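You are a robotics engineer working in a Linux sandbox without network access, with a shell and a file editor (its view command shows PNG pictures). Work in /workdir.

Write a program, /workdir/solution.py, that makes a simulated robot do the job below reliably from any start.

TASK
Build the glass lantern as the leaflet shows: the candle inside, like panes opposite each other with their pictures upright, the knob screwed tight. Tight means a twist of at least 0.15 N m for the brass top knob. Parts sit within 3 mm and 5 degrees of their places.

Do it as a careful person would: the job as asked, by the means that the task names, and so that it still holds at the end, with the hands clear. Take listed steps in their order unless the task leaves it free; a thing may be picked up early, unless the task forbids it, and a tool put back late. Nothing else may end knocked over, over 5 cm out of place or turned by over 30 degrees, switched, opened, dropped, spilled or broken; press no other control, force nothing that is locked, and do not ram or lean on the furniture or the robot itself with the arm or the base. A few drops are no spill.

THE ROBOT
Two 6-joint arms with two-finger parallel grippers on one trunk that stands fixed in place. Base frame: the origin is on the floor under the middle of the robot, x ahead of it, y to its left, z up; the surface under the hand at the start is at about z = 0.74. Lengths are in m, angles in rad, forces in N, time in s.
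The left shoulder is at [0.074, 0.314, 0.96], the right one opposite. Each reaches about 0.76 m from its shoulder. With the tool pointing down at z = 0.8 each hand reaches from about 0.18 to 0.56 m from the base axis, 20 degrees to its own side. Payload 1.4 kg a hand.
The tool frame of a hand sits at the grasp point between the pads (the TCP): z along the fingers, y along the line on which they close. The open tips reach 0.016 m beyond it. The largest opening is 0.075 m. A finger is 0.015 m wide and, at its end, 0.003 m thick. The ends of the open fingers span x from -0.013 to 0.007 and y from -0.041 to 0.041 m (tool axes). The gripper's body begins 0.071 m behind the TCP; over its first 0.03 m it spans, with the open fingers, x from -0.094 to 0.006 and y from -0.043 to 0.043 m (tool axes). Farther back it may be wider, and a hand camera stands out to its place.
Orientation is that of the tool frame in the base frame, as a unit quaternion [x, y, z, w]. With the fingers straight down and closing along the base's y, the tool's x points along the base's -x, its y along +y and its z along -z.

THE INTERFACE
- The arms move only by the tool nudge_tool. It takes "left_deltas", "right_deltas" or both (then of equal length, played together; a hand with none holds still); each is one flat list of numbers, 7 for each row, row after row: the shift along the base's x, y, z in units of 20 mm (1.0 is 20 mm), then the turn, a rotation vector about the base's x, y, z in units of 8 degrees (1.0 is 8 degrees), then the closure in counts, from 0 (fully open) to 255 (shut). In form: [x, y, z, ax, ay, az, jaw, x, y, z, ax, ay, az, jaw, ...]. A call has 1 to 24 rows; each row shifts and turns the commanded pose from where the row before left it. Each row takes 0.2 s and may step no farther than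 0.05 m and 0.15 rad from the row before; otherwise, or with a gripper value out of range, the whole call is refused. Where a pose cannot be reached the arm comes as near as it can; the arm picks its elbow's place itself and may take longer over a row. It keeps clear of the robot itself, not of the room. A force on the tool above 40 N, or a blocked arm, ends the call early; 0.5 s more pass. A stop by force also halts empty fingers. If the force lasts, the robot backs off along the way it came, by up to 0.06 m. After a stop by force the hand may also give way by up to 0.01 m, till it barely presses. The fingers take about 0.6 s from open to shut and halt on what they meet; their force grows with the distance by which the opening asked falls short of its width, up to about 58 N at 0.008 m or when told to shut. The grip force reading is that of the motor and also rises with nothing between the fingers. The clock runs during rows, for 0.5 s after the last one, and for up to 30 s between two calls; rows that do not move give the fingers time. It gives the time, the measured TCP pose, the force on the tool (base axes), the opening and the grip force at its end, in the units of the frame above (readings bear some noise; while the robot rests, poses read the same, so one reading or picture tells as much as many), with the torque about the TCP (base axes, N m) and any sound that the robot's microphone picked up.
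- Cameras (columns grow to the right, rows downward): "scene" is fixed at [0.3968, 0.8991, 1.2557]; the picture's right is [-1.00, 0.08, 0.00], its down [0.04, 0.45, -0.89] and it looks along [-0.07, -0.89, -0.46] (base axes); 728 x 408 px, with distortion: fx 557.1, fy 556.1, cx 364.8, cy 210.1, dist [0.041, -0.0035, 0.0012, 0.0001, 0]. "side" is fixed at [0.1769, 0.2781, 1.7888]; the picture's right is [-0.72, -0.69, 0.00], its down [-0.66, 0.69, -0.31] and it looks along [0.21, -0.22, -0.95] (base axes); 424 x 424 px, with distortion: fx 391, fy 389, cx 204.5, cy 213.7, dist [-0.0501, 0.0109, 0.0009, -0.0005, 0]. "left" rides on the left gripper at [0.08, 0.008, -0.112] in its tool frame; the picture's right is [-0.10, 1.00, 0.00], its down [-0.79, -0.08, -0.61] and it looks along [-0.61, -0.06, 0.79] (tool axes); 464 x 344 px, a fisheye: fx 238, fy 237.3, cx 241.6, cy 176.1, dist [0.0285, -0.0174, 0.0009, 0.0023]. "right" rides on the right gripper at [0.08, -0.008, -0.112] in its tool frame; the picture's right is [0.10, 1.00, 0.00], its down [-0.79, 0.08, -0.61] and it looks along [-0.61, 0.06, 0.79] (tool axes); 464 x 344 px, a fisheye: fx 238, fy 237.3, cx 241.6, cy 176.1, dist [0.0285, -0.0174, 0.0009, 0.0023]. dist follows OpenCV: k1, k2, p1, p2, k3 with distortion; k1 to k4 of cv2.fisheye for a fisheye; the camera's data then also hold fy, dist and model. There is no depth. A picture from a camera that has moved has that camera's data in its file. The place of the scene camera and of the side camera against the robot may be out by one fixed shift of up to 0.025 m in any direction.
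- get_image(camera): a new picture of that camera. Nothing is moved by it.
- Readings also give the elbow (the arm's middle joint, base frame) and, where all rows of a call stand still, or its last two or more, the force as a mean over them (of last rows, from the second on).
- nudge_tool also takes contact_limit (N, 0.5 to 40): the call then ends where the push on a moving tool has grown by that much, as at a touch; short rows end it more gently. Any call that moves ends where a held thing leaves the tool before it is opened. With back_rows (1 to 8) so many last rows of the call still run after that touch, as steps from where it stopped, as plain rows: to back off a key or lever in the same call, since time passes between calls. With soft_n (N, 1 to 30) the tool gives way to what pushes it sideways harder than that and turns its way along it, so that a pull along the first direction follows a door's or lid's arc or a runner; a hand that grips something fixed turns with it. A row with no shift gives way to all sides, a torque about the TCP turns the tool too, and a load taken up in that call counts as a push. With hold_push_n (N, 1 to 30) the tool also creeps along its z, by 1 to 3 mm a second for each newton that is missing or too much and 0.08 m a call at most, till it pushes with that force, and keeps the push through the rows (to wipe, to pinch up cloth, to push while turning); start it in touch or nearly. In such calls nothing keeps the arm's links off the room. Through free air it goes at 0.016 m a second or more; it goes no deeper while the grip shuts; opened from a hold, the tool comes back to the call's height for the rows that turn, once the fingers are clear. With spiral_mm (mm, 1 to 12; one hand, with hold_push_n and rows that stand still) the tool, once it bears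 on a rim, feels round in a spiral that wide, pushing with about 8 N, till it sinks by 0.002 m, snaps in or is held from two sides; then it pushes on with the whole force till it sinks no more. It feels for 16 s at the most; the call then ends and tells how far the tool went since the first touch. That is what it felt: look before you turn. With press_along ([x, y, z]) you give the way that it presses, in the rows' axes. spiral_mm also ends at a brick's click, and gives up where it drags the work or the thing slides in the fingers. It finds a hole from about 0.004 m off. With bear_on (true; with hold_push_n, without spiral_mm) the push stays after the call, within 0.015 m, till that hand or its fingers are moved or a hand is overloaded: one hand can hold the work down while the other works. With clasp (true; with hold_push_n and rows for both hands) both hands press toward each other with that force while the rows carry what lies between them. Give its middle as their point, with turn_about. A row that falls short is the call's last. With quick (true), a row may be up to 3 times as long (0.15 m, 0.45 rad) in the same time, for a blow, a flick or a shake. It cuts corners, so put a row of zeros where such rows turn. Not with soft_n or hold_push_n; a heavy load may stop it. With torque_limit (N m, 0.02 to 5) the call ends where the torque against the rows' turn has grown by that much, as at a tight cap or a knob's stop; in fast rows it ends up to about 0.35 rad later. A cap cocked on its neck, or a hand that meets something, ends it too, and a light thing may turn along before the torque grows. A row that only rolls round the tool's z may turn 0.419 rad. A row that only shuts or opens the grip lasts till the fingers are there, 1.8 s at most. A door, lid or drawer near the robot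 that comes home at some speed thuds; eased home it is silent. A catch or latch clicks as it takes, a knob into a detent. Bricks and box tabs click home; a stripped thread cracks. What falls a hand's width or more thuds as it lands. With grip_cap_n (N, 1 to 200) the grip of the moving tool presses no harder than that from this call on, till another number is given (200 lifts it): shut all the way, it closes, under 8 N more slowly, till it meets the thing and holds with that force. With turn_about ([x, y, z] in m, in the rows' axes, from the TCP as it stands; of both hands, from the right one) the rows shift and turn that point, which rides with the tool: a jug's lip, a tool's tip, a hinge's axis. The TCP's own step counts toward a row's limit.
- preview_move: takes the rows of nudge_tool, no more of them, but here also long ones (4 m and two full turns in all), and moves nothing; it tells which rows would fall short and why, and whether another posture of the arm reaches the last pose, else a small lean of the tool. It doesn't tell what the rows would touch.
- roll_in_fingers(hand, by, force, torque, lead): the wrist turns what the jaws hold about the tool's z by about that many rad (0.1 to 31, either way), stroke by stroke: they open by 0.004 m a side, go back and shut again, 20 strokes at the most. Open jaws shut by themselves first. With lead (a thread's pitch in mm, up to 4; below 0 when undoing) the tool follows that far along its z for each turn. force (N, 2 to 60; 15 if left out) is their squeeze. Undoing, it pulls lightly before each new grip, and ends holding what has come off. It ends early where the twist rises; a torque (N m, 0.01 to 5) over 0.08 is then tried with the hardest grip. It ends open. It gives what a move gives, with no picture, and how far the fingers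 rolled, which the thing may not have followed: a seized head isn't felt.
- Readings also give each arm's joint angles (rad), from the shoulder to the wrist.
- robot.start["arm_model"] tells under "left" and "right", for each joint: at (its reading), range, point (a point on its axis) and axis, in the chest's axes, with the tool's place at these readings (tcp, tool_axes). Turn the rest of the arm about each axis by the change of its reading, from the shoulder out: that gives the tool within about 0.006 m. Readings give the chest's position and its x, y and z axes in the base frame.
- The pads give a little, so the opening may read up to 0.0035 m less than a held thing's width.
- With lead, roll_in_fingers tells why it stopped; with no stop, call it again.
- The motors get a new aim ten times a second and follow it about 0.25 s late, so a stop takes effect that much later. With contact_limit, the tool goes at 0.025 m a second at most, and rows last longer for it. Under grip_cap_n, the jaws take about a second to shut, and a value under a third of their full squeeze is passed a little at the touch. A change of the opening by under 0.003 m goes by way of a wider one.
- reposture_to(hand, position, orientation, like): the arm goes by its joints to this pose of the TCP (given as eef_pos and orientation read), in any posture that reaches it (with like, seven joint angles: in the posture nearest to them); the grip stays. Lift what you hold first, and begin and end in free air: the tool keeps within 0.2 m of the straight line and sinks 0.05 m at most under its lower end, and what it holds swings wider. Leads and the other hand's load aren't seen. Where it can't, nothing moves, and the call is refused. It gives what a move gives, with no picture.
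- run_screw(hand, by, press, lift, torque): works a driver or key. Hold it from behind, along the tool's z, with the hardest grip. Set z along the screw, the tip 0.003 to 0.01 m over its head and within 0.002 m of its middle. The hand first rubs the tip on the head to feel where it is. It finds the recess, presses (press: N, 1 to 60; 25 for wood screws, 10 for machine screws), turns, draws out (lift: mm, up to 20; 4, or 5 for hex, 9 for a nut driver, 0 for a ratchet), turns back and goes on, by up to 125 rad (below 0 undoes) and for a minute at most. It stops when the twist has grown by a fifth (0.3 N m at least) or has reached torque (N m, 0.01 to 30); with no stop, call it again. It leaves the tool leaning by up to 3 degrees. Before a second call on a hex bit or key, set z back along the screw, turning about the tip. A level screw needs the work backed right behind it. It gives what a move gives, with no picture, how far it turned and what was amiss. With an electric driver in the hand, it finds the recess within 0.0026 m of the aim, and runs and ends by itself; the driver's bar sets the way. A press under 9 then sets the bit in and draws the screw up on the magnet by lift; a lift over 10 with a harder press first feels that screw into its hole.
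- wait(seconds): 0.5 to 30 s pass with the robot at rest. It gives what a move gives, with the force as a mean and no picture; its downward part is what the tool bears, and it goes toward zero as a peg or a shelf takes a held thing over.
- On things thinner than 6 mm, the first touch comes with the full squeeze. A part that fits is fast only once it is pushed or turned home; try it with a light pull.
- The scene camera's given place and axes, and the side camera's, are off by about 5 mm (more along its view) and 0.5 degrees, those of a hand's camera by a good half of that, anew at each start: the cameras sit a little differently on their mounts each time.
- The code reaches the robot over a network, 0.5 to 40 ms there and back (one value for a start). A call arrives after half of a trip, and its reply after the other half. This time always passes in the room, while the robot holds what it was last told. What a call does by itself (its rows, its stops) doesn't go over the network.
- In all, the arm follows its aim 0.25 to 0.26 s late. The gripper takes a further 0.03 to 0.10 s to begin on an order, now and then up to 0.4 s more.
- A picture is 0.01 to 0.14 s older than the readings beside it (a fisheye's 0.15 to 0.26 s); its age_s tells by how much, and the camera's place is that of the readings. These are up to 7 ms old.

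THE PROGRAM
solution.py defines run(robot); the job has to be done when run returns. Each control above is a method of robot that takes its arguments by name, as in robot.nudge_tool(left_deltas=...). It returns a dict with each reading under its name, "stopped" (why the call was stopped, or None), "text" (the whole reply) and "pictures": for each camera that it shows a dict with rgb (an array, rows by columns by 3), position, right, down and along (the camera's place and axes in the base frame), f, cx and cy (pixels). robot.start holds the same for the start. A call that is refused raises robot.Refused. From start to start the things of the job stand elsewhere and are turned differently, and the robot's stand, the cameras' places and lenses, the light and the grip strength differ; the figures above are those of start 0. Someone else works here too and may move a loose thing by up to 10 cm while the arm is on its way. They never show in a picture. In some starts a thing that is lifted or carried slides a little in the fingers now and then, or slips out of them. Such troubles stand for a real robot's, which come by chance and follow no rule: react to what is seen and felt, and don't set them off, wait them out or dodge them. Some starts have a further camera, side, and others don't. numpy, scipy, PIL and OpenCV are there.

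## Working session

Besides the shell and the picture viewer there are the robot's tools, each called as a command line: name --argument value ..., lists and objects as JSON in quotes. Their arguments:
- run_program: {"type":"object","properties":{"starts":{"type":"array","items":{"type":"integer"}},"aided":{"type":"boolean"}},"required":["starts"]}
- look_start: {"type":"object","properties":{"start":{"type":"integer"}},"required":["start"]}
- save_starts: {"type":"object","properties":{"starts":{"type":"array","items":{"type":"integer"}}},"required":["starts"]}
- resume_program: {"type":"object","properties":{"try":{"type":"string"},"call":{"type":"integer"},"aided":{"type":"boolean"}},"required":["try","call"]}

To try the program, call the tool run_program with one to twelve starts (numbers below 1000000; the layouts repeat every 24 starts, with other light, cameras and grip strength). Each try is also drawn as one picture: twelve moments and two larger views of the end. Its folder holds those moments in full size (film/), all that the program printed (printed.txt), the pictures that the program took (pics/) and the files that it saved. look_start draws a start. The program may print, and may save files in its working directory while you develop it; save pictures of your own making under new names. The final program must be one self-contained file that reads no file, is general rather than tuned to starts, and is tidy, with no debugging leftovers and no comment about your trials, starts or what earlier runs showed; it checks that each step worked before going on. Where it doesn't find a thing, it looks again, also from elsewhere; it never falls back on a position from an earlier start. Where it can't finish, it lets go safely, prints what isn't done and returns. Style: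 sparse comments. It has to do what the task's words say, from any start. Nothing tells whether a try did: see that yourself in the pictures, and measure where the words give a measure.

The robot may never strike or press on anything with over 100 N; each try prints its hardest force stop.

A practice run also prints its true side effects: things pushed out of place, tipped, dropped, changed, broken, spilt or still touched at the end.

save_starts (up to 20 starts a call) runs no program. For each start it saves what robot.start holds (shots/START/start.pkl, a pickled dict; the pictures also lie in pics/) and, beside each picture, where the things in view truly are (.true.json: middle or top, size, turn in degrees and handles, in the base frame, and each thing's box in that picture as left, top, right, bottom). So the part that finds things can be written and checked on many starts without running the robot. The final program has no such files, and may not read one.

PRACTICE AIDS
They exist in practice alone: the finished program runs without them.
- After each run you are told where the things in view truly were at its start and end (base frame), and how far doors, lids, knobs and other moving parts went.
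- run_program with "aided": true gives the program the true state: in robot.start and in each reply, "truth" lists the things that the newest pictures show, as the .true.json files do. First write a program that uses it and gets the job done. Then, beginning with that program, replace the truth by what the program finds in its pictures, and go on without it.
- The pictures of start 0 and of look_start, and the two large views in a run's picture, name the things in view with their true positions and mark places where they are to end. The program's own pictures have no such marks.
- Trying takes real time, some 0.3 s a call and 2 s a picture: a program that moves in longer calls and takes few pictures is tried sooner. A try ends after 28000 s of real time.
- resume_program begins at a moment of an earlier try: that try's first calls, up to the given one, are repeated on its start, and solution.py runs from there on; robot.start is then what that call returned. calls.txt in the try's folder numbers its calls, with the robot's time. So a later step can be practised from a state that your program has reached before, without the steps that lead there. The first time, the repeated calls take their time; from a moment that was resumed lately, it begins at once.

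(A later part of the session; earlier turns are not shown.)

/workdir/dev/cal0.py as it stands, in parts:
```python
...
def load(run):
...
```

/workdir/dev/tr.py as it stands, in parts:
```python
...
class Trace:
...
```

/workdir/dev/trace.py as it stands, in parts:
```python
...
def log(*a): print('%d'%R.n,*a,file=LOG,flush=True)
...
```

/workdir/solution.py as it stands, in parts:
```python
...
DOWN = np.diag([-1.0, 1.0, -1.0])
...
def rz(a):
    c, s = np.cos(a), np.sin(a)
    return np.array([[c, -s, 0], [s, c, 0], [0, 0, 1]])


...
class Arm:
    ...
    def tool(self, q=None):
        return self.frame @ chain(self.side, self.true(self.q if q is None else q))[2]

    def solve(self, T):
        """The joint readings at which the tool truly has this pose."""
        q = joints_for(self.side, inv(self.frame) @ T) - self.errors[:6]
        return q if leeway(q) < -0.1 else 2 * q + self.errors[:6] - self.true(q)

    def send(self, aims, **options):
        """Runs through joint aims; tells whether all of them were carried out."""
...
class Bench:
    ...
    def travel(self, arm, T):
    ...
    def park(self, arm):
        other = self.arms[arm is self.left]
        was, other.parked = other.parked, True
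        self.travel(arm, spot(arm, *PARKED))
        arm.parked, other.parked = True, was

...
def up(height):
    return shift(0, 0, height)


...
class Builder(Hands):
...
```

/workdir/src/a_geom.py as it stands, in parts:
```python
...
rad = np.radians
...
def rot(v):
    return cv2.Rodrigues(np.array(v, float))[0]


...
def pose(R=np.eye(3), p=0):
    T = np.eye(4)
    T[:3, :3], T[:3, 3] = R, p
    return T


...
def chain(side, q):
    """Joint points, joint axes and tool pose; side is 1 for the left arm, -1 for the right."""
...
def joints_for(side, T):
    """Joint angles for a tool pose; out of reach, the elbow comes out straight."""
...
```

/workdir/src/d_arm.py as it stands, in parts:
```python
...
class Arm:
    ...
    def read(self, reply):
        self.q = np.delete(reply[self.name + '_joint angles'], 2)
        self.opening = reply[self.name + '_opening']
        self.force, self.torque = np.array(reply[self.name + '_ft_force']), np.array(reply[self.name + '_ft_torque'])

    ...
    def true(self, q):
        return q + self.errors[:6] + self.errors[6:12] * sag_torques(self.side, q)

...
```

View /workdir/v/a.png

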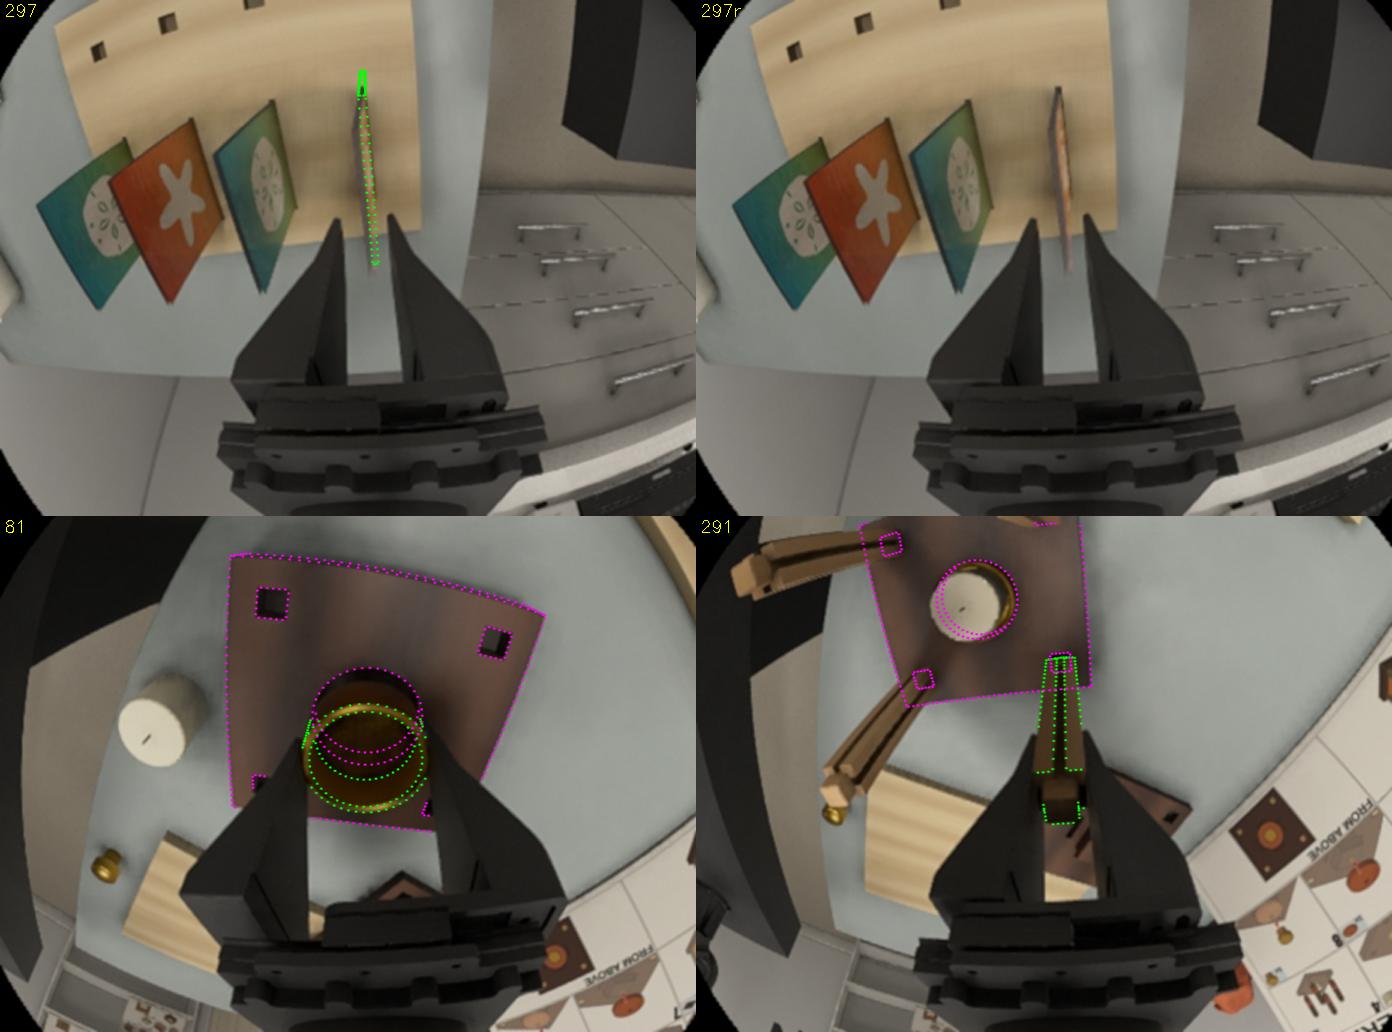

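```bash
cd /workdir; grep -h -A12 'pane"' shots/*/pics/*scene.true.json 2>/dev/null | grep tilt | sort | uniq -c | head; python - <<'E'
import json,glob,collections
c=collections.Counter()
for f in glob.glob('/workdir/shots/*/**/*.true.json',recursive=True):
    d=json.load(open(f)); d=d if isinstance(d,list) else d.get('things',d)
    for x in d:
        if x['name'].endswith(' pane'): c[x.get('tilt')]+=1
print(c)
E
cat > dev/mv.py <<'E'
exec(open('/workdir/dev/tr.py').read().split("if sys.argv[0]")[0])
def aims(t,start):
    T={s:chain(s,np.delete(start[n+'_joint angles'],2))[2] for s,n in((1,'left'),(-1,'right'))};out=[]
    for c,n,k,r in t.moves:
        for s,h in((1,'left'),(-1,'right')):
            if h+'_deltas' in k:
                rows=np.array(k[h+'_deltas']).reshape(-1,7)
                for w in rows: T[s]=pose(rot(w[3:6]*rad(8))@T[s][:3,:3],T[s][:3,3]+w[:3]*.02)
                out.append((c,s,len(rows),joints_for(s,T[s]),np.delete(r[h+'_joint angles'],2),r))
    return out
E
cat > /tmp/a.py <<'E'
exec(open('/workdir/dev/mv.py').read())
np.set_printoptions(precision=1)
t=Trace('007');st=pickle.load(open('/workdir/runs/006_start32/log.pkl','rb'))[0][2]
A=[a for a in aims(t,st) if a[1]==1]
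for p,a in zip(A,A[1:]):
    if 136<=a[0]<=169 or 257<=a[0]<=275: print(a[0],a[2],'daim',(a[3]-p[3])*1e3,'dq',(a[4]-p[4])*1e3,'aim-q',(a[3]-a[4])*1e3)
print(A[-3][5]['text'])
E
python /tmp/a.py
```

```text
      1 {"time_s": 0.0, "things": [{"name": "lantern plinth", "centre": [0.317, 0.058, 0.753], "size": [0.14, 0.14, 0.026], "yaw": -37.0, "tilt": 0, "foot_top_z": [0.74, 0.766], "box": [300, 206, 385, 253]}, {"name": "grooved post", "centre": [0.303, 0.233, 0.818], "size": [0.018, 0.018, 0.142], "yaw": -85.0, "tilt": 0, "foot_top_z": [0.747, 0.889], "box": [315, 145, 326, 199]}, {"name": "grooved post", "centre": [0.367, 0.238, 0.818], "size": [0.018, 0.018, 0.142], "yaw": -85.0, "tilt": 0, "foot_top_z": [0.747, 0.889], "box": [341, 142, 351, 195]}, {"name": "grooved post", "centre": [0.431, 0.243, 0.818], "size": [0.018, 0.018, 0.142], "yaw": -85.0, "tilt": 0, "foot_top_z": [0.747, 0.889], "box": [366, 153, 375, 191]}, {"name": "grooved post", "centre": [0.495, 0.249, 0.818], "size": [0.018, 0.018, 0.142], "yaw": -85.0, "tilt": 0, "foot_top_z": [0.747, 0.889], "box": [389, 137, 399, 188]}, {"name": "sand dollar pane", "centre": [0.361, 0.358, 0.805], "size": [0.088, 0.003, 0.118], "yaw": -85.0, "tilt": 3, "foot_top_z": [0.746, 0.864], "box": [328, 135, 339, 183]}, {"name": "starfish pane", "centre": [0.297, 0.353, 0.805], "size": [0.088, 0.003, 0.118], "yaw": -85.0, "tilt": 3, "foot_top_z": [0.746, 0.864], "box": [305, 138, 315, 186]}, {"name": "starfish pane", "centre": [0.424, 0.363, 0.805], "size": [0.088, 0.003, 0.118], "yaw": -85.0, "tilt": 3, "foot_top_z": [0.746, 0.864], "box": [350, 142, 362, 181]}, {"name": "sand dollar pane", "centre": [0.488, 0.368, 0.805], "size": [0.088, 0.003, 0.118], "yaw": -85.0, "tilt": 3, "foot_top_z": [0.746, 0.864], "box": [375, 143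, 385, 177]}, {"name": "brass candle cup", "centre": [0.303, -0.415, 0.759], "size": [0.052, 0.052, 0.024], "yaw": 132.0, "tilt": 20, "foot_top_z": [0.736, 0.783], "box": [394, 354, 435, 399]}, {"name": "stub candle", "centre": [0.464, -0.367, 0.77], "size": [0.041, 0.041, 0.037], "yaw": 173.0, "tilt": 0, "foot_top_z": [0.752, 0.789], "box": [490, 310, 521, 346]}, {"name": "lantern roof", "centre": [0.365, -0.2, 0.781], "size": [0.134, 0.134, 0.058], "yaw": 167.0, "tilt": 0, "foot_top_z": [0.752, 0.81], "box": [364, 259, 450, 312]}, {"name": "copper cowl", "centre": [0.387, -0.382, 0.76], "size": [0.056, 0.056, 0.016], "yaw": 22.0, "tilt": 0, "foot_top_z": [0.752, 0.768], "box": [441, 336, 482, 367]}, {"name": "brass top knob", "centre": [0.56, -0.261, 0.754], "size": [0.028, 0.028, 0.028], "yaw": 60.0, "tilt": 0, "foot_top_z": [0.74, 0.768], "box": [515, 280, 532, 300]}, {"name": "pane board", "centre": [0.393, 0.321, 0.749], "size": [0.24, 0.27, 0.018], "yaw": -85.0, "tilt": 0, "foot_top_z": [0.74, 0.758], "box": [289, 163, 413, 212]}, {"name": "roof board", "centre": [0.398, -0.28, 0.746], "size": [0.24, 0.27, 0.012], "yaw": -90.0, "tilt": 0, "foot_top_z": [0.74, 0.752], "box": [342, 264, 558, 387]}]}
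      1 {"time_s": 0.0, "things": [{"name": "lantern plinth", "centre": [0.35, 0.022, 0.753], "size": [0.14, 0.14, 0.026], "yaw": -117.0, "tilt": 0, "foot_top_z": [0.74, 0.766], "box": [294, 251, 374, 299]}, {"name": "grooved post", "centre": [0.352, 0.24, 0.818], "size": [0.018, 0.018, 0.142], "yaw": -90.0, "tilt": 0, "foot_top_z": [0.747, 0.889], "box": [409, 232, 429, 316]}, {"name": "grooved post", "centre": [0.416, 0.24, 0.818], "size": [0.018, 0.018, 0.142], "yaw": -90.0, "tilt": 0, "foot_top_z": [0.747, 0.889], "box": [374, 241, 393, 333]}, {"name": "grooved post", "centre": [0.48, 0.24, 0.818], "size": [0.018, 0.018, 0.142], "yaw": -90.0, "tilt": 0, "foot_top_z": [0.747, 0.889], "box": [333, 251, 353, 324]}, {"name": "grooved post", "centre": [0.544, 0.24, 0.818], "size": [0.018, 0.018, 0.142], "yaw": -90.0, "tilt": 0, "foot_top_z": [0.747, 0.889], "box": [288, 263, 311, 368]}, {"name": "sand dollar pane", "centre": [0.419, 0.36, 0.805], "size": [0.088, 0.003, 0.118], "yaw": -90.0, "tilt": 3, "foot_top_z": [0.746, 0.864], "box": [417, 280, 473, 391]}, {"name": "starfish pane", "centre": [0.355, 0.36, 0.805], "size": [0.088, 0.003, 0.118], "yaw": -90.0, "tilt": 3, "foot_top_z": [0.746, 0.864], "box": [455, 269, 512, 373]}, {"name": "starfish pane", "centre": [0.483, 0.36, 0.805], "size": [0.088, 0.003, 0.118], "yaw": -90.0, "tilt": 3, "foot_top_z": [0.746, 0.864], "box": [375, 293, 430, 412]}, {"name": "sand dollar pane", "centre": [0.547, 0.36, 0.805], "size": [0.088, 0.003, 0.118], "yaw": -90.0, "tilt": 3, "foot_top_z": [0.746, 0.864], "box": [327, 308, 383, 422]}, {"name": "brass candle cup", "centre": [0.563, -0.422, 0.759], "size": [0.052, 0.052, 0.024], "yaw": -93.0, "tilt": 18, "foot_top_z": [0.738, 0.779], "box": [124, 222, 152, 238]}, {"name": "stub candle",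 "centre": [0.613, -0.296, 0.758], "size": [0.041, 0.041, 0.037], "yaw": -159.0, "tilt": 0, "foot_top_z": [0.74, 0.777], "box": [116, 238, 142, 264]}, {"name": "lantern roof", "centre": [0.551, -0.126, 0.777], "size": [0.134, 0.134, 0.058], "yaw": -172.0, "tilt": 6, "foot_top_z": [0.74, 0.815], "box": [137, 246, 247, 305]}, {"name": "copper cowl", "centre": [0.472, -0.263, 0.76], "size": [0.056, 0.056, 0.016], "yaw": 51.0, "tilt": 0, "foot_top_z": [0.752, 0.768], "box": [193, 235, 222, 249]}, {"name": "brass top knob", "centre": [0.408, -0.227, 0.766], "size": [0.028, 0.028, 0.028], "yaw": -102.0, "tilt": 0, "foot_top_z": [0.752, 0.78], "box": [238, 229, 252, 245]}, {"name": "pane board", "centre": [0.448, 0.32, 0.749], "size": [0.24, 0.27, 0.018], "yaw": -90.0, "tilt": 0, "foot_top_z": [0.74, 0.758], "box": [259, 307, 554, 423]}, {"name": "roof board", "centre": [0.432, -0.274, 0.746], "size": [0.24, 0.27, 0.012], "yaw": -94.0, "tilt": 0, "foot_top_z": [0.74, 0.752], "box": [143, 215, 309, 265]}]}
      1 {"time_s": 0.0, "things": [{"name": "lantern plinth", "centre": [0.351, 0.065, 0.753], "size": [0.14, 0.14, 0.026], "yaw": -20.0, "tilt": 0, "foot_top_z": [0.74, 0.766], "box": [314, 255, 428, 321]}, {"name": "grooved post", "centre": [0.355, 0.259, 0.818], "size": [0.018, 0.018, 0.142], "yaw": -86.0, "tilt": 0, "foot_top_z": [0.747, 0.889], "box": [326, 256, 343, 349]}, {"name": "grooved post", "centre": [0.419, 0.263, 0.818], "size": [0.018, 0.018, 0.142], "yaw": -86.0, "tilt": 0, "foot_top_z": [0.747, 0.889], "box": [279, 252, 299, 344]}, {"name": "grooved post", "centre": [0.483, 0.267, 0.818], "size": [0.018, 0.018, 0.142], "yaw": -86.0, "tilt": 0, "foot_top_z": [0.747, 0.889], "box": [232, 248, 253, 330]}, {"name": "grooved post", "centre": [0.547, 0.272, 0.818],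 "size": [0.018, 0.018, 0.142], "yaw": -86.0, "tilt": 0, "foot_top_z": [0.747, 0.889], "box": [187, 245, 209, 313]}, {"name": "sand dollar pane", "centre": [0.414, 0.383, 0.805], "size": [0.088, 0.003, 0.118], "yaw": -86.0, "tilt": 3, "foot_top_z": [0.746, 0.864], "box": [232, 298, 273, 423]}, {"name": "starfish pane", "centre": [0.351, 0.379, 0.805], "size": [0.088, 0.003, 0.118], "yaw": -86.0, "tilt": 3, "foot_top_z": [0.746, 0.864], "box": [290, 303, 323, 422]}, {"name": "starfish pane", "centre": [0.478, 0.387, 0.805], "size": [0.088, 0.003, 0.118], "yaw": -86.0, "tilt": 3, "foot_top_z": [0.746, 0.864], "box": [175, 294, 225, 416]}, {"name": "sand dollar pane", "centre": [0.542, 0.392, 0.805], "size": [0.088, 0.003, 0.118], "yaw": -86.0, "tilt": 3, "foot_top_z": [0.746, 0.864], "box": [120, 289, 178, 409]}, {"name": "brass candle cup", "centre": [0.414, -0.123, 0.752], "size": [0.052, 0.052, 0.024], "yaw": -64.0, "tilt": 0, "foot_top_z": [0.74, 0.764], "box": [350, 230, 376, 250]}, {"name": "stub candle", "centre": [0.389, -0.42, 0.764], "size": [0.041, 0.041, 0.037], "yaw": 164.0, "tilt": 21, "foot_top_z": [0.738, 0.791], "box": [394, 181, 411, 199]}, {"name": "lantern roof", "centre": [0.371, -0.277, 0.781], "size": [0.134, 0.134, 0.058], "yaw": -50.0, "tilt": 0, "foot_top_z": [0.752, 0.81], "box": [359, 192, 440, 231]}, {"name": "copper cowl", "centre": [0.572, -0.23, 0.76], "size": [0.056, 0.056, 0.016], "yaw": 178.0, "tilt": 0, "foot_top_z": [0.752, 0.768], "box": [295, 207, 319, 220]}, {"name": "brass top knob", "centre": [0.577, -0.427, 0.754], "size": [0.028, 0.028, 0.028], "yaw": 110.0, "tilt": 0, "foot_top_z": [0.74, 0.768], "box": [333, 185, 337, 194]}, {"name": "pane board", "centre": [0.446, 0.345, 0.749], "size": [0.24, 0.27, 0.018], "yaw": -86.0, "tilt":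 0, "foot_top_z": [0.74, 0.758], "box": [90, 316, 368, 424]}, {"name": "roof board", "centre": [0.448, -0.28, 0.746], "size": [0.24, 0.27, 0.012], "yaw": -90.0, "tilt": 0, "foot_top_z": [0.74, 0.752], "box": [291, 194, 432, 244]}]}
      1 {"time_s": 0.0, "things": [{"name": "lantern plinth", "centre": [0.357, -0.099, 0.753], "size": [0.14, 0.14, 0.026], "yaw": 110.0, "tilt": 0, "foot_top_z": [0.74, 0.766], "box": [332, 208, 427, 256]}, {"name": "grooved post", "centre": [0.297, 0.133, 0.818], "size": [0.018, 0.018, 0.142], "yaw": -90.0, "tilt": 0, "foot_top_z": [0.747, 0.889], "box": [336, 136, 345, 191]}, {"name": "grooved post", "centre": [0.361, 0.134, 0.818], "size": [0.018, 0.018, 0.142], "yaw": -90.0, "tilt": 0, "foot_top_z": [0.747, 0.889], "box": [363, 157, 372, 190]}, {"name": "grooved post", "centre": [0.425, 0.135, 0.818], "size": [0.018, 0.018, 0.142], "yaw": -90.0, "tilt": 0, "foot_top_z": [0.747, 0.889], "box": [390, 134, 399, 190]}, {"name": "grooved post", "centre": [0.489, 0.135, 0.818], "size": [0.018, 0.018, 0.142], "yaw": -90.0, "tilt": 0, "foot_top_z": [0.747, 0.889], "box": [415, 134, 427, 189]}, {"name": "sand dollar pane", "centre": [0.363, 0.254, 0.805], "size": [0.088, 0.003, 0.118], "yaw": -90.0, "tilt": 3, "foot_top_z": [0.746, 0.864], "box": [361, 160, 363, 177]}, {"name": "starfish pane", "centre": [0.299, 0.253, 0.805], "size": [0.088, 0.003, 0.118], "yaw": -90.0, "tilt": 3, "foot_top_z": [0.746, 0.864]}, {"name": "starfish pane", "centre": [0.427, 0.255, 0.805], "size": [0.088, 0.003, 0.118], "yaw": -90.0, "tilt": 3, "foot_top_z": [0.746, 0.864], "box": [384, 139, 392, 179]}, {"name": "sand dollar pane", "centre": [0.491, 0.255, 0.805], "size": [0.088, 0.003, 0.118], "yaw": -90.0, "tilt": 3, "foot_top_z": [0.746, 0.864], "box": [407, 130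, 418, 178]}, {"name": "brass candle cup", "centre": [0.316, -0.369, 0.764], "size": [0.052, 0.052, 0.024], "yaw": -42.0, "tilt": 0, "foot_top_z": [0.752, 0.776], "box": [354, 283, 390, 315]}, {"name": "stub candle", "centre": [0.414, -0.546, 0.758], "size": [0.041, 0.041, 0.037], "yaw": 162.0, "tilt": 0, "foot_top_z": [0.74, 0.777], "box": [453, 357, 493, 406]}, {"name": "lantern roof", "centre": [0.448, -0.34, 0.781], "size": [0.134, 0.134, 0.058], "yaw": -90.0, "tilt": 0, "foot_top_z": [0.752, 0.81], "box": [404, 257, 513, 318]}, {"name": "copper cowl", "centre": [0.331, -0.46, 0.76], "size": [0.056, 0.056, 0.016], "yaw": 24.0, "tilt": 0, "foot_top_z": [0.752, 0.768], "box": [369, 325, 413, 357]}, {"name": "brass top knob", "centre": [0.285, -0.232, 0.754], "size": [0.028, 0.028, 0.028], "yaw": 19.0, "tilt": 0, "foot_top_z": [0.74, 0.768], "box": [337, 253, 353, 271]}, {"name": "roof board", "centre": [0.398, -0.38, 0.746], "size": [0.24, 0.27, 0.012], "yaw": -90.0, "tilt": 0, "foot_top_z": [0.74, 0.752], "box": [333, 265, 554, 375]}, {"name": "pane board", "centre": [0.392, 0.214, 0.749], "size": [0.24, 0.27, 0.018], "yaw": -90.0, "tilt": 0, "foot_top_z": [0.74, 0.758], "box": [323, 164, 439, 204]}]}
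      1 {"time_s": 0.0, "things": [{"name": "lantern plinth", "centre": [0.362, 0.021, 0.753], "size": [0.14, 0.14, 0.026], "yaw": -79.0, "tilt": 0, "foot_top_z": [0.74, 0.766], "box": [265, 219, 369, 269]}, {"name": "grooved post", "centre": [0.352, 0.19, 0.818], "size": [0.018, 0.018, 0.142], "yaw": -90.0, "tilt": 0, "foot_top_z": [0.747, 0.889], "box": [272, 156, 286, 218]}, {"name": "grooved post", "centre": [0.416, 0.19, 0.818], "size": [0.018, 0.018, 0.142], "yaw": -90.0, "tilt": 0, "foot_top_z": [0.747, 0.889], "box": [301, 153, 314, 213]}, {"name": "grooved post", "centre": [0.48, 0.19, 0.818], "size": [0.018, 0.018, 0.142], "yaw": -90.0, "tilt": 0, "foot_top_z": [0.747, 0.889], "box": [329, 155, 340, 209]}, {"name": "grooved post", "centre": [0.544, 0.19, 0.818], "size": [0.018, 0.018, 0.142], "yaw": -90.0, "tilt": 0, "foot_top_z": [0.747, 0.889], "box": [355, 148, 366, 205]}, {"name": "sand dollar pane", "centre": [0.419, 0.31, 0.805], "size": [0.088, 0.003, 0.118], "yaw": -90.0, "tilt": 3, "foot_top_z": [0.746, 0.864], "box": [283, 152, 298, 204]}, {"name": "starfish pane", "centre": [0.355, 0.31, 0.805], "size": [0.088, 0.003, 0.118], "yaw": -90.0, "tilt": 3, "foot_top_z": [0.746, 0.864], "box": [258, 154, 271, 208]}, {"name": "starfish pane", "centre": [0.483, 0.31, 0.805], "size": [0.088, 0.003, 0.118], "yaw": -90.0, "tilt": 3, "foot_top_z": [0.746, 0.864], "box": [309, 150, 324, 199]}, {"name": "sand dollar pane", "centre": [0.547, 0.31, 0.805], "size": [0.088, 0.003, 0.118], "yaw": -90.0, "tilt": 3, "foot_top_z": [0.746, 0.864], "box": [338, 151, 348, 196]}, {"name": "brass candle cup", "centre": [0.55, -0.054, 0.752], "size": [0.052, 0.052, 0.024], "yaw": -15.0, "tilt": 0, "foot_top_z": [0.74, 0.764], "box": [408, 228, 436, 249]}, {"name": "stub candle",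 "centre": [0.357, -0.378, 0.77], "size": [0.041, 0.041, 0.037], "yaw": -173.0, "tilt": 0, "foot_top_z": [0.752, 0.789], "box": [423, 312, 458, 356]}, {"name": "lantern roof", "centre": [0.5, -0.293, 0.781], "size": [0.134, 0.134, 0.058], "yaw": -93.0, "tilt": 0, "foot_top_z": [0.752, 0.81], "box": [423, 257, 552, 325]}, {"name": "copper cowl", "centre": [0.429, -0.477, 0.748], "size": [0.056, 0.056, 0.016], "yaw": 14.0, "tilt": 0, "foot_top_z": [0.74, 0.756], "box": [518, 362, 571, 399]}, {"name": "brass top knob", "centre": [0.33, -0.244, 0.766], "size": [0.028, 0.028, 0.028], "yaw": -130.0, "tilt": 0, "foot_top_z": [0.752, 0.78], "box": [358, 285, 378, 308]}, {"name": "roof board", "centre": [0.448, -0.33, 0.746], "size": [0.24, 0.27, 0.012], "yaw": -93.0, "tilt": 0, "foot_top_z": [0.74, 0.752], "box": [349, 280, 617, 398]}, {"name": "pane board", "centre": [0.448, 0.27, 0.749], "size": [0.24, 0.27, 0.018], "yaw": -90.0, "tilt": 0, "foot_top_z": [0.74, 0.758], "box": [238, 185, 384, 232]}]}
      1 {"time_s": 0.0, "things": [{"name": "lantern plinth", "centre": [0.365, 0.042, 0.753], "size": [0.14, 0.14, 0.026], "yaw": -20.0, "tilt": 0, "foot_top_z": [0.74, 0.766], "box": [318, 218, 436, 296]}, {"name": "grooved post", "centre": [0.352, 0.24, 0.818], "size": [0.018, 0.018, 0.142], "yaw": -90.0, "tilt": 0, "foot_top_z": [0.747, 0.889], "box": [338, 246, 357, 336]}, {"name": "grooved post", "centre": [0.416, 0.24, 0.818], "size": [0.018, 0.018, 0.142], "yaw": -90.0, "tilt": 0, "foot_top_z": [0.747, 0.889], "box": [290, 239, 313, 327]}, {"name": "grooved post", "centre": [0.48, 0.24, 0.818], "size": [0.018, 0.018, 0.142], "yaw": -90.0, "tilt": 0, "foot_top_z": [0.747, 0.889], "box": [244, 232, 268, 315]}, {"name": "grooved post", "centre": [0.544, 0.24, 0.818], "size": [0.018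, 0.018, 0.142], "yaw": -90.0, "tilt": 0, "foot_top_z": [0.747, 0.889], "box": [199, 225, 229, 306]}, {"name": "sand dollar pane", "centre": [0.419, 0.36, 0.805], "size": [0.088, 0.003, 0.118], "yaw": -90.0, "tilt": 3, "foot_top_z": [0.746, 0.864], "box": [234, 292, 283, 418]}, {"name": "starfish pane", "centre": [0.355, 0.36, 0.805], "size": [0.088, 0.003, 0.118], "yaw": -90.0, "tilt": 3, "foot_top_z": [0.746, 0.864], "box": [291, 301, 332, 422]}, {"name": "starfish pane", "centre": [0.483, 0.36, 0.805], "size": [0.088, 0.003, 0.118], "yaw": -90.0, "tilt": 3, "foot_top_z": [0.746, 0.864], "box": [178, 283, 236, 405]}, {"name": "sand dollar pane", "centre": [0.547, 0.36, 0.805], "size": [0.088, 0.003, 0.118], "yaw": -90.0, "tilt": 3, "foot_top_z": [0.746, 0.864], "box": [126, 275, 187, 394]}, {"name": "brass candle cup", "centre": [0.364, -0.354, 0.764], "size": [0.052, 0.052, 0.024], "yaw": 54.0, "tilt": 0, "foot_top_z": [0.752, 0.776], "box": [413, 148, 435, 167]}, {"name": "stub candle", "centre": [0.54, -0.083, 0.758], "size": [0.041, 0.041, 0.037], "yaw": -46.0, "tilt": 0, "foot_top_z": [0.74, 0.777], "box": [295, 190, 317, 217]}, {"name": "lantern roof", "centre": [0.565, -0.201, 0.781], "size": [0.134, 0.134, 0.058], "yaw": 95.0, "tilt": 0, "foot_top_z": [0.752, 0.81], "box": [274, 154, 353, 196]}, {"name": "copper cowl", "centre": [0.356, -0.098, 0.748], "size": [0.056, 0.056, 0.016], "yaw": -69.0, "tilt": 0, "foot_top_z": [0.74, 0.756], "box": [386, 210, 417, 229]}, {"name": "brass top knob", "centre": [0.646, -0.287, 0.754], "size": [0.028, 0.028, 0.028], "yaw": 133.0, "tilt": 94, "foot_top_z": [0.733, 0.775], "box": [287, 153, 302, 164]}, {"name": "pane board", "centre": [0.448, 0.32, 0.749], "size": [0.24, 0.27, 0.018], "yaw": -90.0, "tilt": 0, "foot_top_z":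 [0.74, 0.758], "box": [101, 288, 385, 424]}, {"name": "roof board", "centre": [0.448, -0.28, 0.746], "size": [0.24, 0.27, 0.012], "yaw": -90.0, "tilt": 0, "foot_top_z": [0.74, 0.752], "box": [323, 145, 449, 208]}]}
< truncated lines 7-8 >
...box": [352, 177, 358, 212]}, {"name": "sand dollar pane", "centre": [0.547, 0.41, 0.805], "size": [0.088, 0.003, 0.118], "yaw": -90.0, "tilt": 3, "foot_top_z": [0.746, 0.864], "box": [369, 176, 376, 211]}, {"name": "brass candle cup", "centre": [0.512, -0.373, 0.758], "size": [0.052, 0.052, 0.024], "yaw": -178.0, "tilt": 15, "foot_top_z": [0.739, 0.777], "box": [411, 295, 434, 317]}, {"name": "stub candle", "centre": [0.543, -0.053, 0.758], "size": [0.041, 0.041, 0.037], "yaw": -34.0, "tilt": 0, "foot_top_z": [0.74, 0.777], "box": [395, 245, 409, 260]}, {"name": "lantern roof", "centre": [0.567, -0.173, 0.781], "size": [0.134, 0.134, 0.058], "yaw": 180.0, "tilt": 0, "foot_top_z": [0.752, 0.81], "box": [392, 253, 452, 284]}, {"name": "copper cowl", "centre": [0.353, -0.16, 0.76], "size": [0.056, 0.056, 0.016], "yaw": 85.0, "tilt": 0, "foot_top_z": [0.752, 0.768], "box": [333, 269, 354, 281]}, {"name": "brass top knob", "centre": [0.429, -0.289, 0.766], "size": [0.028, 0.028, 0.028], "yaw": -64.0, "tilt": 0, "foot_top_z": [0.752, 0.78], "box": [376, 284, 387, 297]}, {"name": "pane board", "centre": [0.448, 0.37, 0.749], "size": [0.24, 0.27, 0.018], "yaw": -90.0, "tilt": 0, "foot_top_z": [0.74, 0.758], "box": [308, 200, 392, 230]}, {"name": "roof board", "centre": [0.448, -0.23, 0.746], "size": [0.24, 0.27, 0.012], "yaw": -90.0, "tilt": 0, "foot_top_z": [0.74, 0.752], "box": [327, 265, 447, 316]}]}
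      1 {"time_s": 0.0, "things": [{"name": "lantern plinth", "centre": [0.409, 0.143, 0.753], "size": [0.14, 0.14, 0.026], "yaw": 132.0, "tilt": 0, "foot_top_z": [0.74, 0.766], "box": [264, 250, 366, 310]}, {"name": "grooved post", "centre": [0.304, 0.343, 0.818], "size": [0.018, 0.018, 0.142], "yaw": -86.0, "tilt": 0, "foot_top_z": [0.747, 0.889], "box": [347, 248, 362, 344]}, {"name": "grooved post", "centre": [0.368, 0.347, 0.818], "size": [0.018, 0.018, 0.142], "yaw": -86.0, "tilt": 0, "foot_top_z": [0.747, 0.889], "box": [297, 247, 315, 342]}, {"name": "grooved post", "centre": [0.432, 0.351, 0.818], "size": [0.018, 0.018, 0.142], "yaw": -86.0, "tilt": 0, "foot_top_z": [0.747, 0.889], "box": [246, 246, 268, 341]}, {"name": "grooved post", "centre": [0.496, 0.356, 0.818], "size": [0.018, 0.018, 0.142], "yaw": -86.0, "tilt": 0, "foot_top_z": [0.747, 0.889], "box": [197, 245, 220, 340]}, {"name": "sand dollar pane", "centre": [0.363, 0.467, 0.805], "size": [0.088, 0.003, 0.118], "yaw": -86.0, "tilt": 3, "foot_top_z": [0.746, 0.864], "box": [274, 292, 300, 421]}, {"name": "starfish pane", "centre": [0.299, 0.463, 0.805], "size": [0.088, 0.003, 0.118], "yaw": -86.0, "tilt": 3, "foot_top_z": [0.746, 0.864], "box": [337, 293, 352, 422]}, {"name": "starfish pane", "centre": [0.427, 0.471, 0.805], "size": [0.088, 0.003, 0.118], "yaw": -86.0, "tilt": 3, "foot_top_z": [0.746, 0.864], "box": [212, 291, 247, 419]}, {"name": "sand dollar pane", "centre": [0.491, 0.476, 0.805], "size": [0.088, 0.003, 0.118], "yaw": -86.0, "tilt": 3, "foot_top_z": [0.746, 0.864], "box": [149, 289, 196, 418]}, {"name": "brass candle cup", "centre": [0.233, 0.22, 0.752], "size": [0.052, 0.052, 0.024], "yaw": 40.0, "tilt": 0, "foot_top_z": [0.74, 0.764], "box": [393, 290, 427, 320]}, {"name": "stub candle",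 "centre": [0.236, 0.051, 0.758], "size": [0.041, 0.041, 0.037], "yaw": 133.0, "tilt": 0, "foot_top_z": [0.74, 0.777], "box": [399, 245, 423, 273]}, {"name": "lantern roof", "centre": [0.502, -0.039, 0.778], "size": [0.134, 0.134, 0.058], "yaw": -93.0, "tilt": 8, "foot_top_z": [0.74, 0.817], "box": [238, 213, 321, 257]}, {"name": "copper cowl", "centre": [0.486, -0.286, 0.76], "size": [0.056, 0.056, 0.016], "yaw": 166.0, "tilt": 0, "foot_top_z": [0.752, 0.768], "box": [301, 197, 324, 208]}, {"name": "brass top knob", "centre": [0.232, -0.14, 0.754], "size": [0.028, 0.028, 0.028], "yaw": -41.0, "tilt": 0, "foot_top_z": [0.74, 0.768], "box": [408, 220, 422, 235]}, {"name": "pane board", "centre": [0.395, 0.429, 0.749], "size": [0.24, 0.27, 0.018], "yaw": -86.0, "tilt": 0, "foot_top_z": [0.74, 0.758], "box": [125, 321, 384, 424]}, {"name": "roof board", "centre": [0.404, -0.18, 0.746], "size": [0.24, 0.27, 0.012], "yaw": -90.0, "tilt": 0, "foot_top_z": [0.74, 0.752], "box": [282, 202, 401, 246]}]}
      1 {"time_s": 0.0, "things": [{"name": "lantern plinth", "centre": [0.411, 0.021, 0.753], "size": [0.14, 0.14, 0.026], "yaw": -126.0, "tilt": 0, "foot_top_z": [0.74, 0.766], "box": [289, 231, 360, 266]}, {"name": "grooved post", "centre": [0.402, 0.19, 0.818], "size": [0.018, 0.018, 0.142], "yaw": -90.0, "tilt": 0, "foot_top_z": [0.747, 0.889], "box": [294, 177, 304, 227]}, {"name": "grooved post", "centre": [0.466, 0.19, 0.818], "size": [0.018, 0.018, 0.142], "yaw": -90.0, "tilt": 0, "foot_top_z": [0.747, 0.889], "box": [317, 175, 327, 223]}, {"name": "grooved post", "centre": [0.53, 0.19, 0.818], "size": [0.018, 0.018, 0.142], "yaw": -90.0, "tilt": 0, "foot_top_z": [0.747, 0.889], "box": [339, 172, 348, 220]}, {"name": "grooved post", "centre": [0.594, 0.19, 0.818], "size":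 [0.018, 0.018, 0.142], "yaw": -90.0, "tilt": 0, "foot_top_z": [0.747, 0.889], "box": [361, 170, 370, 217]}, {"name": "sand dollar pane", "centre": [0.469, 0.31, 0.805], "size": [0.088, 0.003, 0.118], "yaw": -90.0, "tilt": 3, "foot_top_z": [0.746, 0.864], "box": [303, 178, 315, 214]}, {"name": "starfish pane", "centre": [0.405, 0.31, 0.805], "size": [0.088, 0.003, 0.118], "yaw": -90.0, "tilt": 3, "foot_top_z": [0.746, 0.864], "box": [282, 173, 292, 218]}, {"name": "starfish pane", "centre": [0.533, 0.31, 0.805], "size": [0.088, 0.003, 0.118], "yaw": -90.0, "tilt": 3, "foot_top_z": [0.746, 0.864], "box": [324, 168, 336, 212]}, {"name": "sand dollar pane", "centre": [0.597, 0.31, 0.805], "size": [0.088, 0.003, 0.118], "yaw": -90.0, "tilt": 3, "foot_top_z": [0.746, 0.864], "box": [343, 167, 357, 208]}, {"name": "brass candle cup", "centre": [0.396, -0.154, 0.752], "size": [0.052, 0.052, 0.024], "yaw": -81.0, "tilt": 0, "foot_top_z": [0.74, 0.764], "box": [336, 267, 361, 288]}, {"name": "stub candle", "centre": [0.452, -0.471, 0.764], "size": [0.041, 0.041, 0.037], "yaw": 82.0, "tilt": 20, "foot_top_z": [0.739, 0.789], "box": [440, 322, 469, 356]}, {"name": "lantern roof", "centre": [0.575, -0.237, 0.781], "size": [0.134, 0.134, 0.058], "yaw": 145.0, "tilt": 0, "foot_top_z": [0.752, 0.81], "box": [407, 252, 474, 294]}, {"name": "copper cowl", "centre": [0.337, -0.392, 0.754], "size": [0.056, 0.056, 0.016], "yaw": 110.0, "tilt": 13, "foot_top_z": [0.738, 0.77], "box": [355, 326, 388, 350]}, {"name": "brass top knob", "centre": [0.354, -0.269, 0.754], "size": [0.028, 0.028, 0.028], "yaw": 113.0, "tilt": 0, "foot_top_z": [0.74, 0.768], "box": [345, 295, 359, 312]}, {"name": "roof board", "centre": [0.498, -0.33, 0.746], "size": [0.24, 0.27, 0.012], "yaw": -90.0, "tilt": 0, "foot_top_z":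 [0.74, 0.752], "box": [344, 276, 531, 358]}, {"name": "pane board", "centre": [0.498, 0.27, 0.749], "size": [0.24, 0.27, 0.018], "yaw": -90.0, "tilt": 0, "foot_top_z": [0.74, 0.758], "box": [266, 197, 384, 238]}]}
Counter({3: 384})
136 22 daim [ 640.7  149.3 -178.1   26.    -3.4 -469.4] dq [ 640.  145. -185.   37.   -7. -459.] aim-q [ 3.1  3.  -1.1 -1.1  3.  -6.1]
137 3 daim [ -7.3 -10.9  13.3  -7.   -6.4 -10.4] dq [ -7.  -7.  13. -11.  -5. -17.] aim-q [ 2.8 -0.9 -0.8  2.9  1.6  0.5]
138 2 daim [  7.7  11.3 -12.5   8.    8.6  11. ] dq [ 4.  3. -7.  9.  5.  0.] aim-q [ 6.4  7.4 -6.3  1.9  5.2 11.4]
139 2 daim [-0.3  0.7  7.3 -9.  -6.4  6.6] dq [ 2.  2.  0. -5. -2.  9.] aim-q [ 4.1  6.1  1.  -2.1  0.8  9. ]
140 2 daim [-6.3 -8.9  0.9  0.   0.6 -6.8] dq [ -6.  -5.  10. -11.   0.  -4.] aim-q [ 3.8  2.2 -8.1  9.   1.4  6.1]
141 2 daim [  7.7  11.3 -15.5  15.    0.6   6. ] dq [  6.  10. -21.  21.   0.   4.] aim-q [ 5.5  3.5 -2.6  3.   2.   8.1]
143 4 daim [  7.6  16.   20.8 -30.5   9.8   2.2] dq [  5.  12.  18. -28.   5.   1.] aim-q [8.1 7.4 0.1 0.5 6.8 9.3]
144 2 daim [  2.6   4.  -10.    5.5  -0.2   1.2] dq [ 3.  2. -2.  2.  0.  4.] aim-q [ 7.7  9.4 -7.9  3.9  6.6  6.6]
146 3 daim [-0.6  8.3 -0.4 -8.5  0.6 -7.8] dq [ 2. 16. -7. -9.  4. -4.] aim-q [ 5.   1.7 -1.3  4.4  3.2  2.7]
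147 2 daim [ -6.6 -15.3  13.    8.5  -8.4   0.6] dq [-3. -9.  9. 11. -5. -1.] aim-q [ 1.4 -4.7  2.7  1.8 -0.1  4.3]
148 2 daim [  0.4   8.9  -8.8 -10.5   6.6   6. ] dq [  0.   0.  -2. -11.   3.   3.] aim-q [ 1.8  4.2 -4.2  2.3  3.5  7.3]
149 2 daim [ 0.4  1.3 -0.4  8.5 -6.4 -5.8] dq [-2.  0.  0.  4. -5. -2.] aim-q [ 4.1  5.5 -4.6  6.7  2.1  3.5]
151 3 daim [-2.7  3.9  0.7 -6.4  8.3 -2.4] dq [-4.  5. -2.  1.  5. -1.] aim-q [ 5.4  4.4 -1.9 -0.7  5.4  2.1]
152 2 daim [ 5.3 -8.7  9.1 -3.4 -6.7 -1.4] dq [ 6. -1.  2.  0. -2. -4.] aim-q [ 4.8 -3.3  5.1 -4.1  0.8  4.7]
153 2 daim [-8.7 -0.1  0.7 -3.4  0.3  7. ] dq [ -6.  -6.  10. -10.   0.   7.] aim-q [ 2.1  2.6 -4.2  2.5  1.1  4.7]
154 2 daim [  5.3  13.5 -15.7  10.6   0.3  -8.8] dq [ 4.  2. -7.  2.  0. -7.] aim-q [  3.4  14.1 -12.9  11.1   1.4   3. ]
155 2 daim [-6.7  3.9 -2.3  4.6  0.3  7. ] dq [-5. 11. -3.  7.  0.  2.] aim-q [  1.7   7.1 -12.3   8.7   1.8   8. ]
157 3 daim [  7.6 -14.5   8.9  -6.3   6.5   3.3] dq [ 3. -4. -2.  1.  4.  0.] aim-q [ 6.3 -3.4 -1.4  1.5  4.2 11.3]
158 2 daim [ 0.6 -2.9  4.5 -3.3 -7.5  3.3] dq [ 2. -9.  7. -5.  0. 10.] aim-q [ 4.9  2.7 -3.9  3.2 -3.3  4.5]
159 2 daim [ -5.4  13.7  -8.9   5.7  -2.5 -11.1] dq [ -4.   6.  -5.   7.  -5. -12.] aim-q [ 3.5 10.5 -7.9  1.9 -0.8  5.4]
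160 2 daim [ 6.6  0.1  8.9 -9.3  7.5  9.7] dq [ 4.  7.  0. -7.  5. 11.] aim-q [ 6.1  3.6  1.  -0.3  1.7  4.1]
161 2 daim [ -5.4 -14.5   2.5   5.7  -7.5 -10.1] dq [ -4.  -7.   5.   4.  -7. -11.] aim-q [ 4.7 -3.9 -1.6  1.4  1.1  4.9]
163 3 daim [  5.6  13.  -17.5   2.6   8.5   6.5] dq [  4.   1. -16.   3.   3.   2.] aim-q [ 6.3  8.1 -3.   1.   6.7  9.4]
164 2 daim [-6.4  4.4 11.3 -0.4  0.5  0.1] dq [-4.  9.  6.  0.  4.  3.] aim-q [3.9 3.5 2.3 0.7 3.2 6.4]
165 2 daim [  5.6 -12.2  -7.5  -0.4  -8.5  -7.3] dq [ 2. -2.  0. -2. -7. -7.] aim-q [ 7.4 -6.7 -5.2  2.3  1.7  6.1]
166 2 daim [-0.4 -2.6 -1.1  1.6  8.5  8.5] dq [  0. -12.   0.  -1.   3.   7.] aim-q [ 7.   2.7 -6.2  5.   7.3  7.5]
167 2 daim [-0.4 17.  -1.1  2.6  0.5 -7.3] dq [ 4. 16. -7.  7.  4. -5.] aim-q [ 2.6  3.7 -0.3  0.6  3.8  5.2]
169 12 daim [  1.   18.2  64.1 -85.9  -8.3   7.1] dq [  0.  10.  49. -67.  -2.   7.] aim-q [  3.6  11.9  14.8 -18.3  -2.4   5.3]
257 24 daim [ 622.9 -249.8  393.3 -144.7   -4.4 -303.5] dq [ 619. -254.  402. -149.   -7. -301.] aim-q [  7.6   5.8 -13.3  10.6   2.1   1.3]
258 5 daim [114.2 -38.8  85.6 -38.1  -3.2 -80.4] dq [116. -40.  85. -34.  -1. -76.] aim-q [  5.8   7.  -12.8   6.5  -0.1  -3.2]
259 3 daim [ -5.9  13.  -21.    8.2   0.4  -7. ] dq [ -4.   2. -16.   5.   0. -11.] aim-q [  3.9  18.  -17.8   9.7   0.3   0.9]
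260 2 daim [ 6.1  3.4  7.8 -4.8  0.4  8.4] dq [ 4. 11. -7.  5.  0.  4.] aim-q [ 5.9 10.4 -2.9 -0.   0.7  5.3]
261 2 daim [ -5.9 -15.2   8.4  -5.8   0.4   0. ] dq [ -4.  -7.  13. -10.   1.   3.] aim-q [ 4.   2.2 -7.5  4.2  0.1  2.4]
262 2 daim [  6.1  -0.6 -11.    8.2  -0.6  -7.4] dq [  0.  -6. -18.  15.  -1.  -9.] aim-q [10.1  7.6 -0.5 -2.6  0.5  4. ]
263 2 daim [  2.1  13.   19.8 -14.8   0.4  10.4] dq [  4.   7.  26. -19.   0.  11.] aim-q [ 8.1 13.6 -6.7  1.6  0.8  3.5]
265 3 daim [ -7.1   8.5  -0.5 -11.   -3.1 -15.7] dq [ -2.   7.   6. -12.   0. -11.] aim-q [  3.   15.1 -13.1   2.6  -2.2  -1.3]
266 2 daim [ -1.1   1.5 -12.9   5.   -3.1  -0.3] dq [ -4.   4. -14.   3.  -4.  -8.] aim-q [  5.9  12.7 -12.    4.6  -1.3   6.4]
267 2 daim [  6.9 -10.1  13.9  -6.    5.9  12.1] dq [ 4.  0.  8. -3.  0. 10.] aim-q [ 8.9  2.6 -6.1  1.6  4.6  8.4]
268 2 daim [-5.1 -2.5 -0.5  5.   0.9 -6.7] dq [-2. -2.  0.  2.  4. -2.] aim-q [ 5.8  2.2 -6.6  4.6  1.5  3.7]
269 2 daim [ 4.9 -0.5 -0.5 -5.  -8.1 -0.3] dq [ 5.  0. -1.  0. -6. -1.] aim-q [ 5.7  1.7 -6.1 -0.4 -0.6  4.3]
271 3 daim [-10.3  -3.9  12.3 -12.3  -1.9  -1.8] dq [ -7.  -3.  10. -13.   0.   0.] aim-q [ 2.4  0.8 -3.8  0.2 -2.5  2.5]
272 2 daim [ 4.7 -0.9  2.3  0.7 -1.9 -1.8] dq [ 0. -4.  7. -3. -3.  0.] aim-q [ 7.1  3.9 -8.6  3.9 -1.5  0.8]
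274 3 daim [-10.2  12.4  -8.8  -0.7  -0.4  -4.3] dq [-7.  2. -7.  0.  0. -7.] aim-q [  3.9  14.3 -10.3   3.2  -1.9   3.4]
275 2 daim [ 4.8  2.8 11.  -0.7 -0.4  7.1] dq [4. 3. 5. 0. 0. 1.] aim-q [ 4.7 14.1 -4.3  2.4 -2.3  9.5]
clock: 386.4
left_eef_pos: [0.3848, 0.0996, 0.9072]
left_orientation: [0.47, 0.881, -0.033, 0.026]
left_ft_force: [-0.8, -0.3, 0.2]
left_mean force: [0.15, -0.42, -0.7]
left_ft_torque: [0.02, 0.0, 0.04]
left_opening: 0.0303
left_finger_force: 0.2
left_joint angles: [0.571, 0.552, 0.0, 1.396, 1.136, 1.51, -0.408]
left_elbow: [0.1938, 0.2156, 1.1835]
right_eef_pos: [0.1984, -0.442, 0.9805]
right_orientation: [0.373, 0.928, -0.015, -0.001]
right_ft_force: [0.6, -0.1, 0.5]
right_mean force: [-0.16, -0.32, -0.32]
right_ft_torque: [0.0, 0.02, 0.02]
right_opening: 0.0748
right_finger_force: 0.0
right_joint angles: [-0.773, -0.122, 0.0, 1.937, 1.318, 1.599, -0.009]
right_elbow: [0.0527, -0.2923, 1.2206]
left joints allow a turn about the tool's z of: [1.571, -2.618]
chest position: [0.0, 0.0001, 0.96]
chest axes: [[1.0, 0.0, 0.0], [0.0, 1.0, 0.0], [0.0, 0.0, 1.0]]
```

```bash
cd /workdir; cat > dev/x1.py <<'E'
def run(robot):
    np.set_printoptions(precision=1,suppress=True,linewidth=200)
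    B=Builder(robot);B.park(B.right);a=B.left;rng=np.random.default_rng(1);out=open('log.txt','w')
    def P(*x): print(*x,file=out,flush=True)
    for T in (pose(rz(-.5)@DOWN,[.33,.12,.9]),pose(rz(.3)@DOWN,[.37,.15,1.0])):
        B.travel(a,T);q0=a.aim.copy();s=np.sign(a.solve(up(-.01)@T)-a.solve(T));s[[0,4,5]]=1;dz=a.solve(up(.01)@T)-a.solve(T);P('dz',dz*1e3)
        def trial(name,f,n=6):
            r=[];p=[]
            for k in range(n):
                a.send([q0+rng.normal(0,.012,6)]*2);a.send(f());r.append(a.q-q0);p.append(a.tool()[:3,3])
            P(name,'mean',np.mean(r,0)*1e3,'sd',np.std(r,0)*1e3,'pos sd',np.std(p,0)*1e3)
        trial('direct',lambda:[q0]*3)
        trial('fast+',lambda:[q0-.025*s]*2+[q0]*3)
        trial('fast-',lambda:[q0+.025*s]*2+[q0]*3)
        trial('slow+',lambda:[q0-.025*s]*2+[q0-x*s for x in(.02,.015,.01,.005,0,0,0)])
        trial('slow-',lambda:[q0+.025*s]*2+[q0+x*s for x in(.02,.015,.01,.005,0,0,0)])
        trial('dither',lambda:[q0+x*s*np.array([.5,1,1,.6,.5,.6]) for x in(.03,-.025,.02,-.016,.013,-.01,.007,-.004,0,0)])
        trial('dither2',lambda:[q0+x*s*np.array([.5,1,1,.6,.5,.6]) for x in np.repeat((.02,-.016,.013,-.01,.007,-.004,0),2)])
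        for sg in(1,-1):
            L=[]
            for k in range(14): a.send([a.aim+sg*.0025*s]*2);L.append((a.aim-a.q)*s*1e3)
            P('ramp',sg);[P('  ',x) for x in np.array(L).T]
        a.send([a.aim+.012*s]*1);P('creep',(a.aim-a.q)*s*1e3)
        for w in(.5,2,8): a.read(robot.wait(seconds=w));P('creep',(a.aim-a.q)*s*1e3)
E
cat src/*.py dev/x1.py > solution.py
```

```text
(no output)
```

run_program --starts '[32]' --aided true

```text
start 32: the program ran to its end; ended at 342 s after 235 calls; force stops 0; side effects: none; picture: runs/008_start32/film.png
truly, at the start (base frame, m): lantern plinth middle [0.409, 0.143, 0.753], turned 132.0 degrees; grooved post middle [0.304, 0.343, 0.818], turned -86.0 degrees; grooved post middle [0.368, 0.347, 0.818], turned -86.0 degrees; grooved post middle [0.432, 0.351, 0.818], turned -86.0 degrees; grooved post middle [0.496, 0.355, 0.818], turned -86.0 degrees; sand dollar pane middle [0.363, 0.467, 0.805], turned -86.0 degrees; starfish pane middle [0.3, 0.463, 0.805], turned -86.0 degrees; starfish pane middle [0.427, 0.471, 0.805], turned -86.0 degrees; sand dollar pane middle [0.491, 0.475, 0.805], turned -86.0 degrees; brass candle cup middle [0.233, 0.22, 0.752], turned 40.0 degrees; stub candle middle [0.236, 0.051, 0.758], turned 133.0 degrees; lantern roof middle [0.502, -0.039, 0.778], turned -93.0 degrees; copper cowl middle [0.486, -0.286, 0.76], turned 165.0 degrees; brass top knob middle [0.232, -0.14, 0.754], turned -42.0 degrees; pane board middle [0.395, 0.429, 0.749], turned -86.0 degrees; roof board middle [0.404, -0.18, 0.746], turned -90.0 degrees
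truly, at the end (base frame, m): lantern plinth middle [0.409, 0.143, 0.753], turned 132.0 degrees; grooved post middle [0.304, 0.343, 0.818], turned -86.0 degrees; grooved post middle [0.368, 0.347, 0.818], turned -86.0 degrees; grooved post middle [0.432, 0.351, 0.818], turned -86.0 degrees; grooved post middle [0.496, 0.355, 0.818], turned -86.0 degrees; sand dollar pane middle [0.363, 0.467, 0.805], turned -86.0 degrees; starfish pane middle [0.3, 0.463, 0.805], turned -86.0 degrees; starfish pane middle [0.427, 0.471, 0.805], turned -86.0 degrees; sand dollar pane middle [0.491, 0.475, 0.805], turned -86.0 degrees; brass candle cup middle [0.233, 0.22, 0.752], turned 40.0 degrees; stub candle middle [0.236, 0.051, 0.758], turned 133.0 degrees; lantern roof middle [0.502, -0.039, 0.778], turned -93.0 degrees; copper cowl middle [0.486, -0.286, 0.76], turned 165.0 degrees; brass top knob middle [0.232, -0.14, 0.754], turned -42.0 degrees; pane board middle [0.395, 0.429, 0.749], turned -86.0 degrees; leaflet middle [0.726, 0.144, 0.873], turned -94.0 degrees
```

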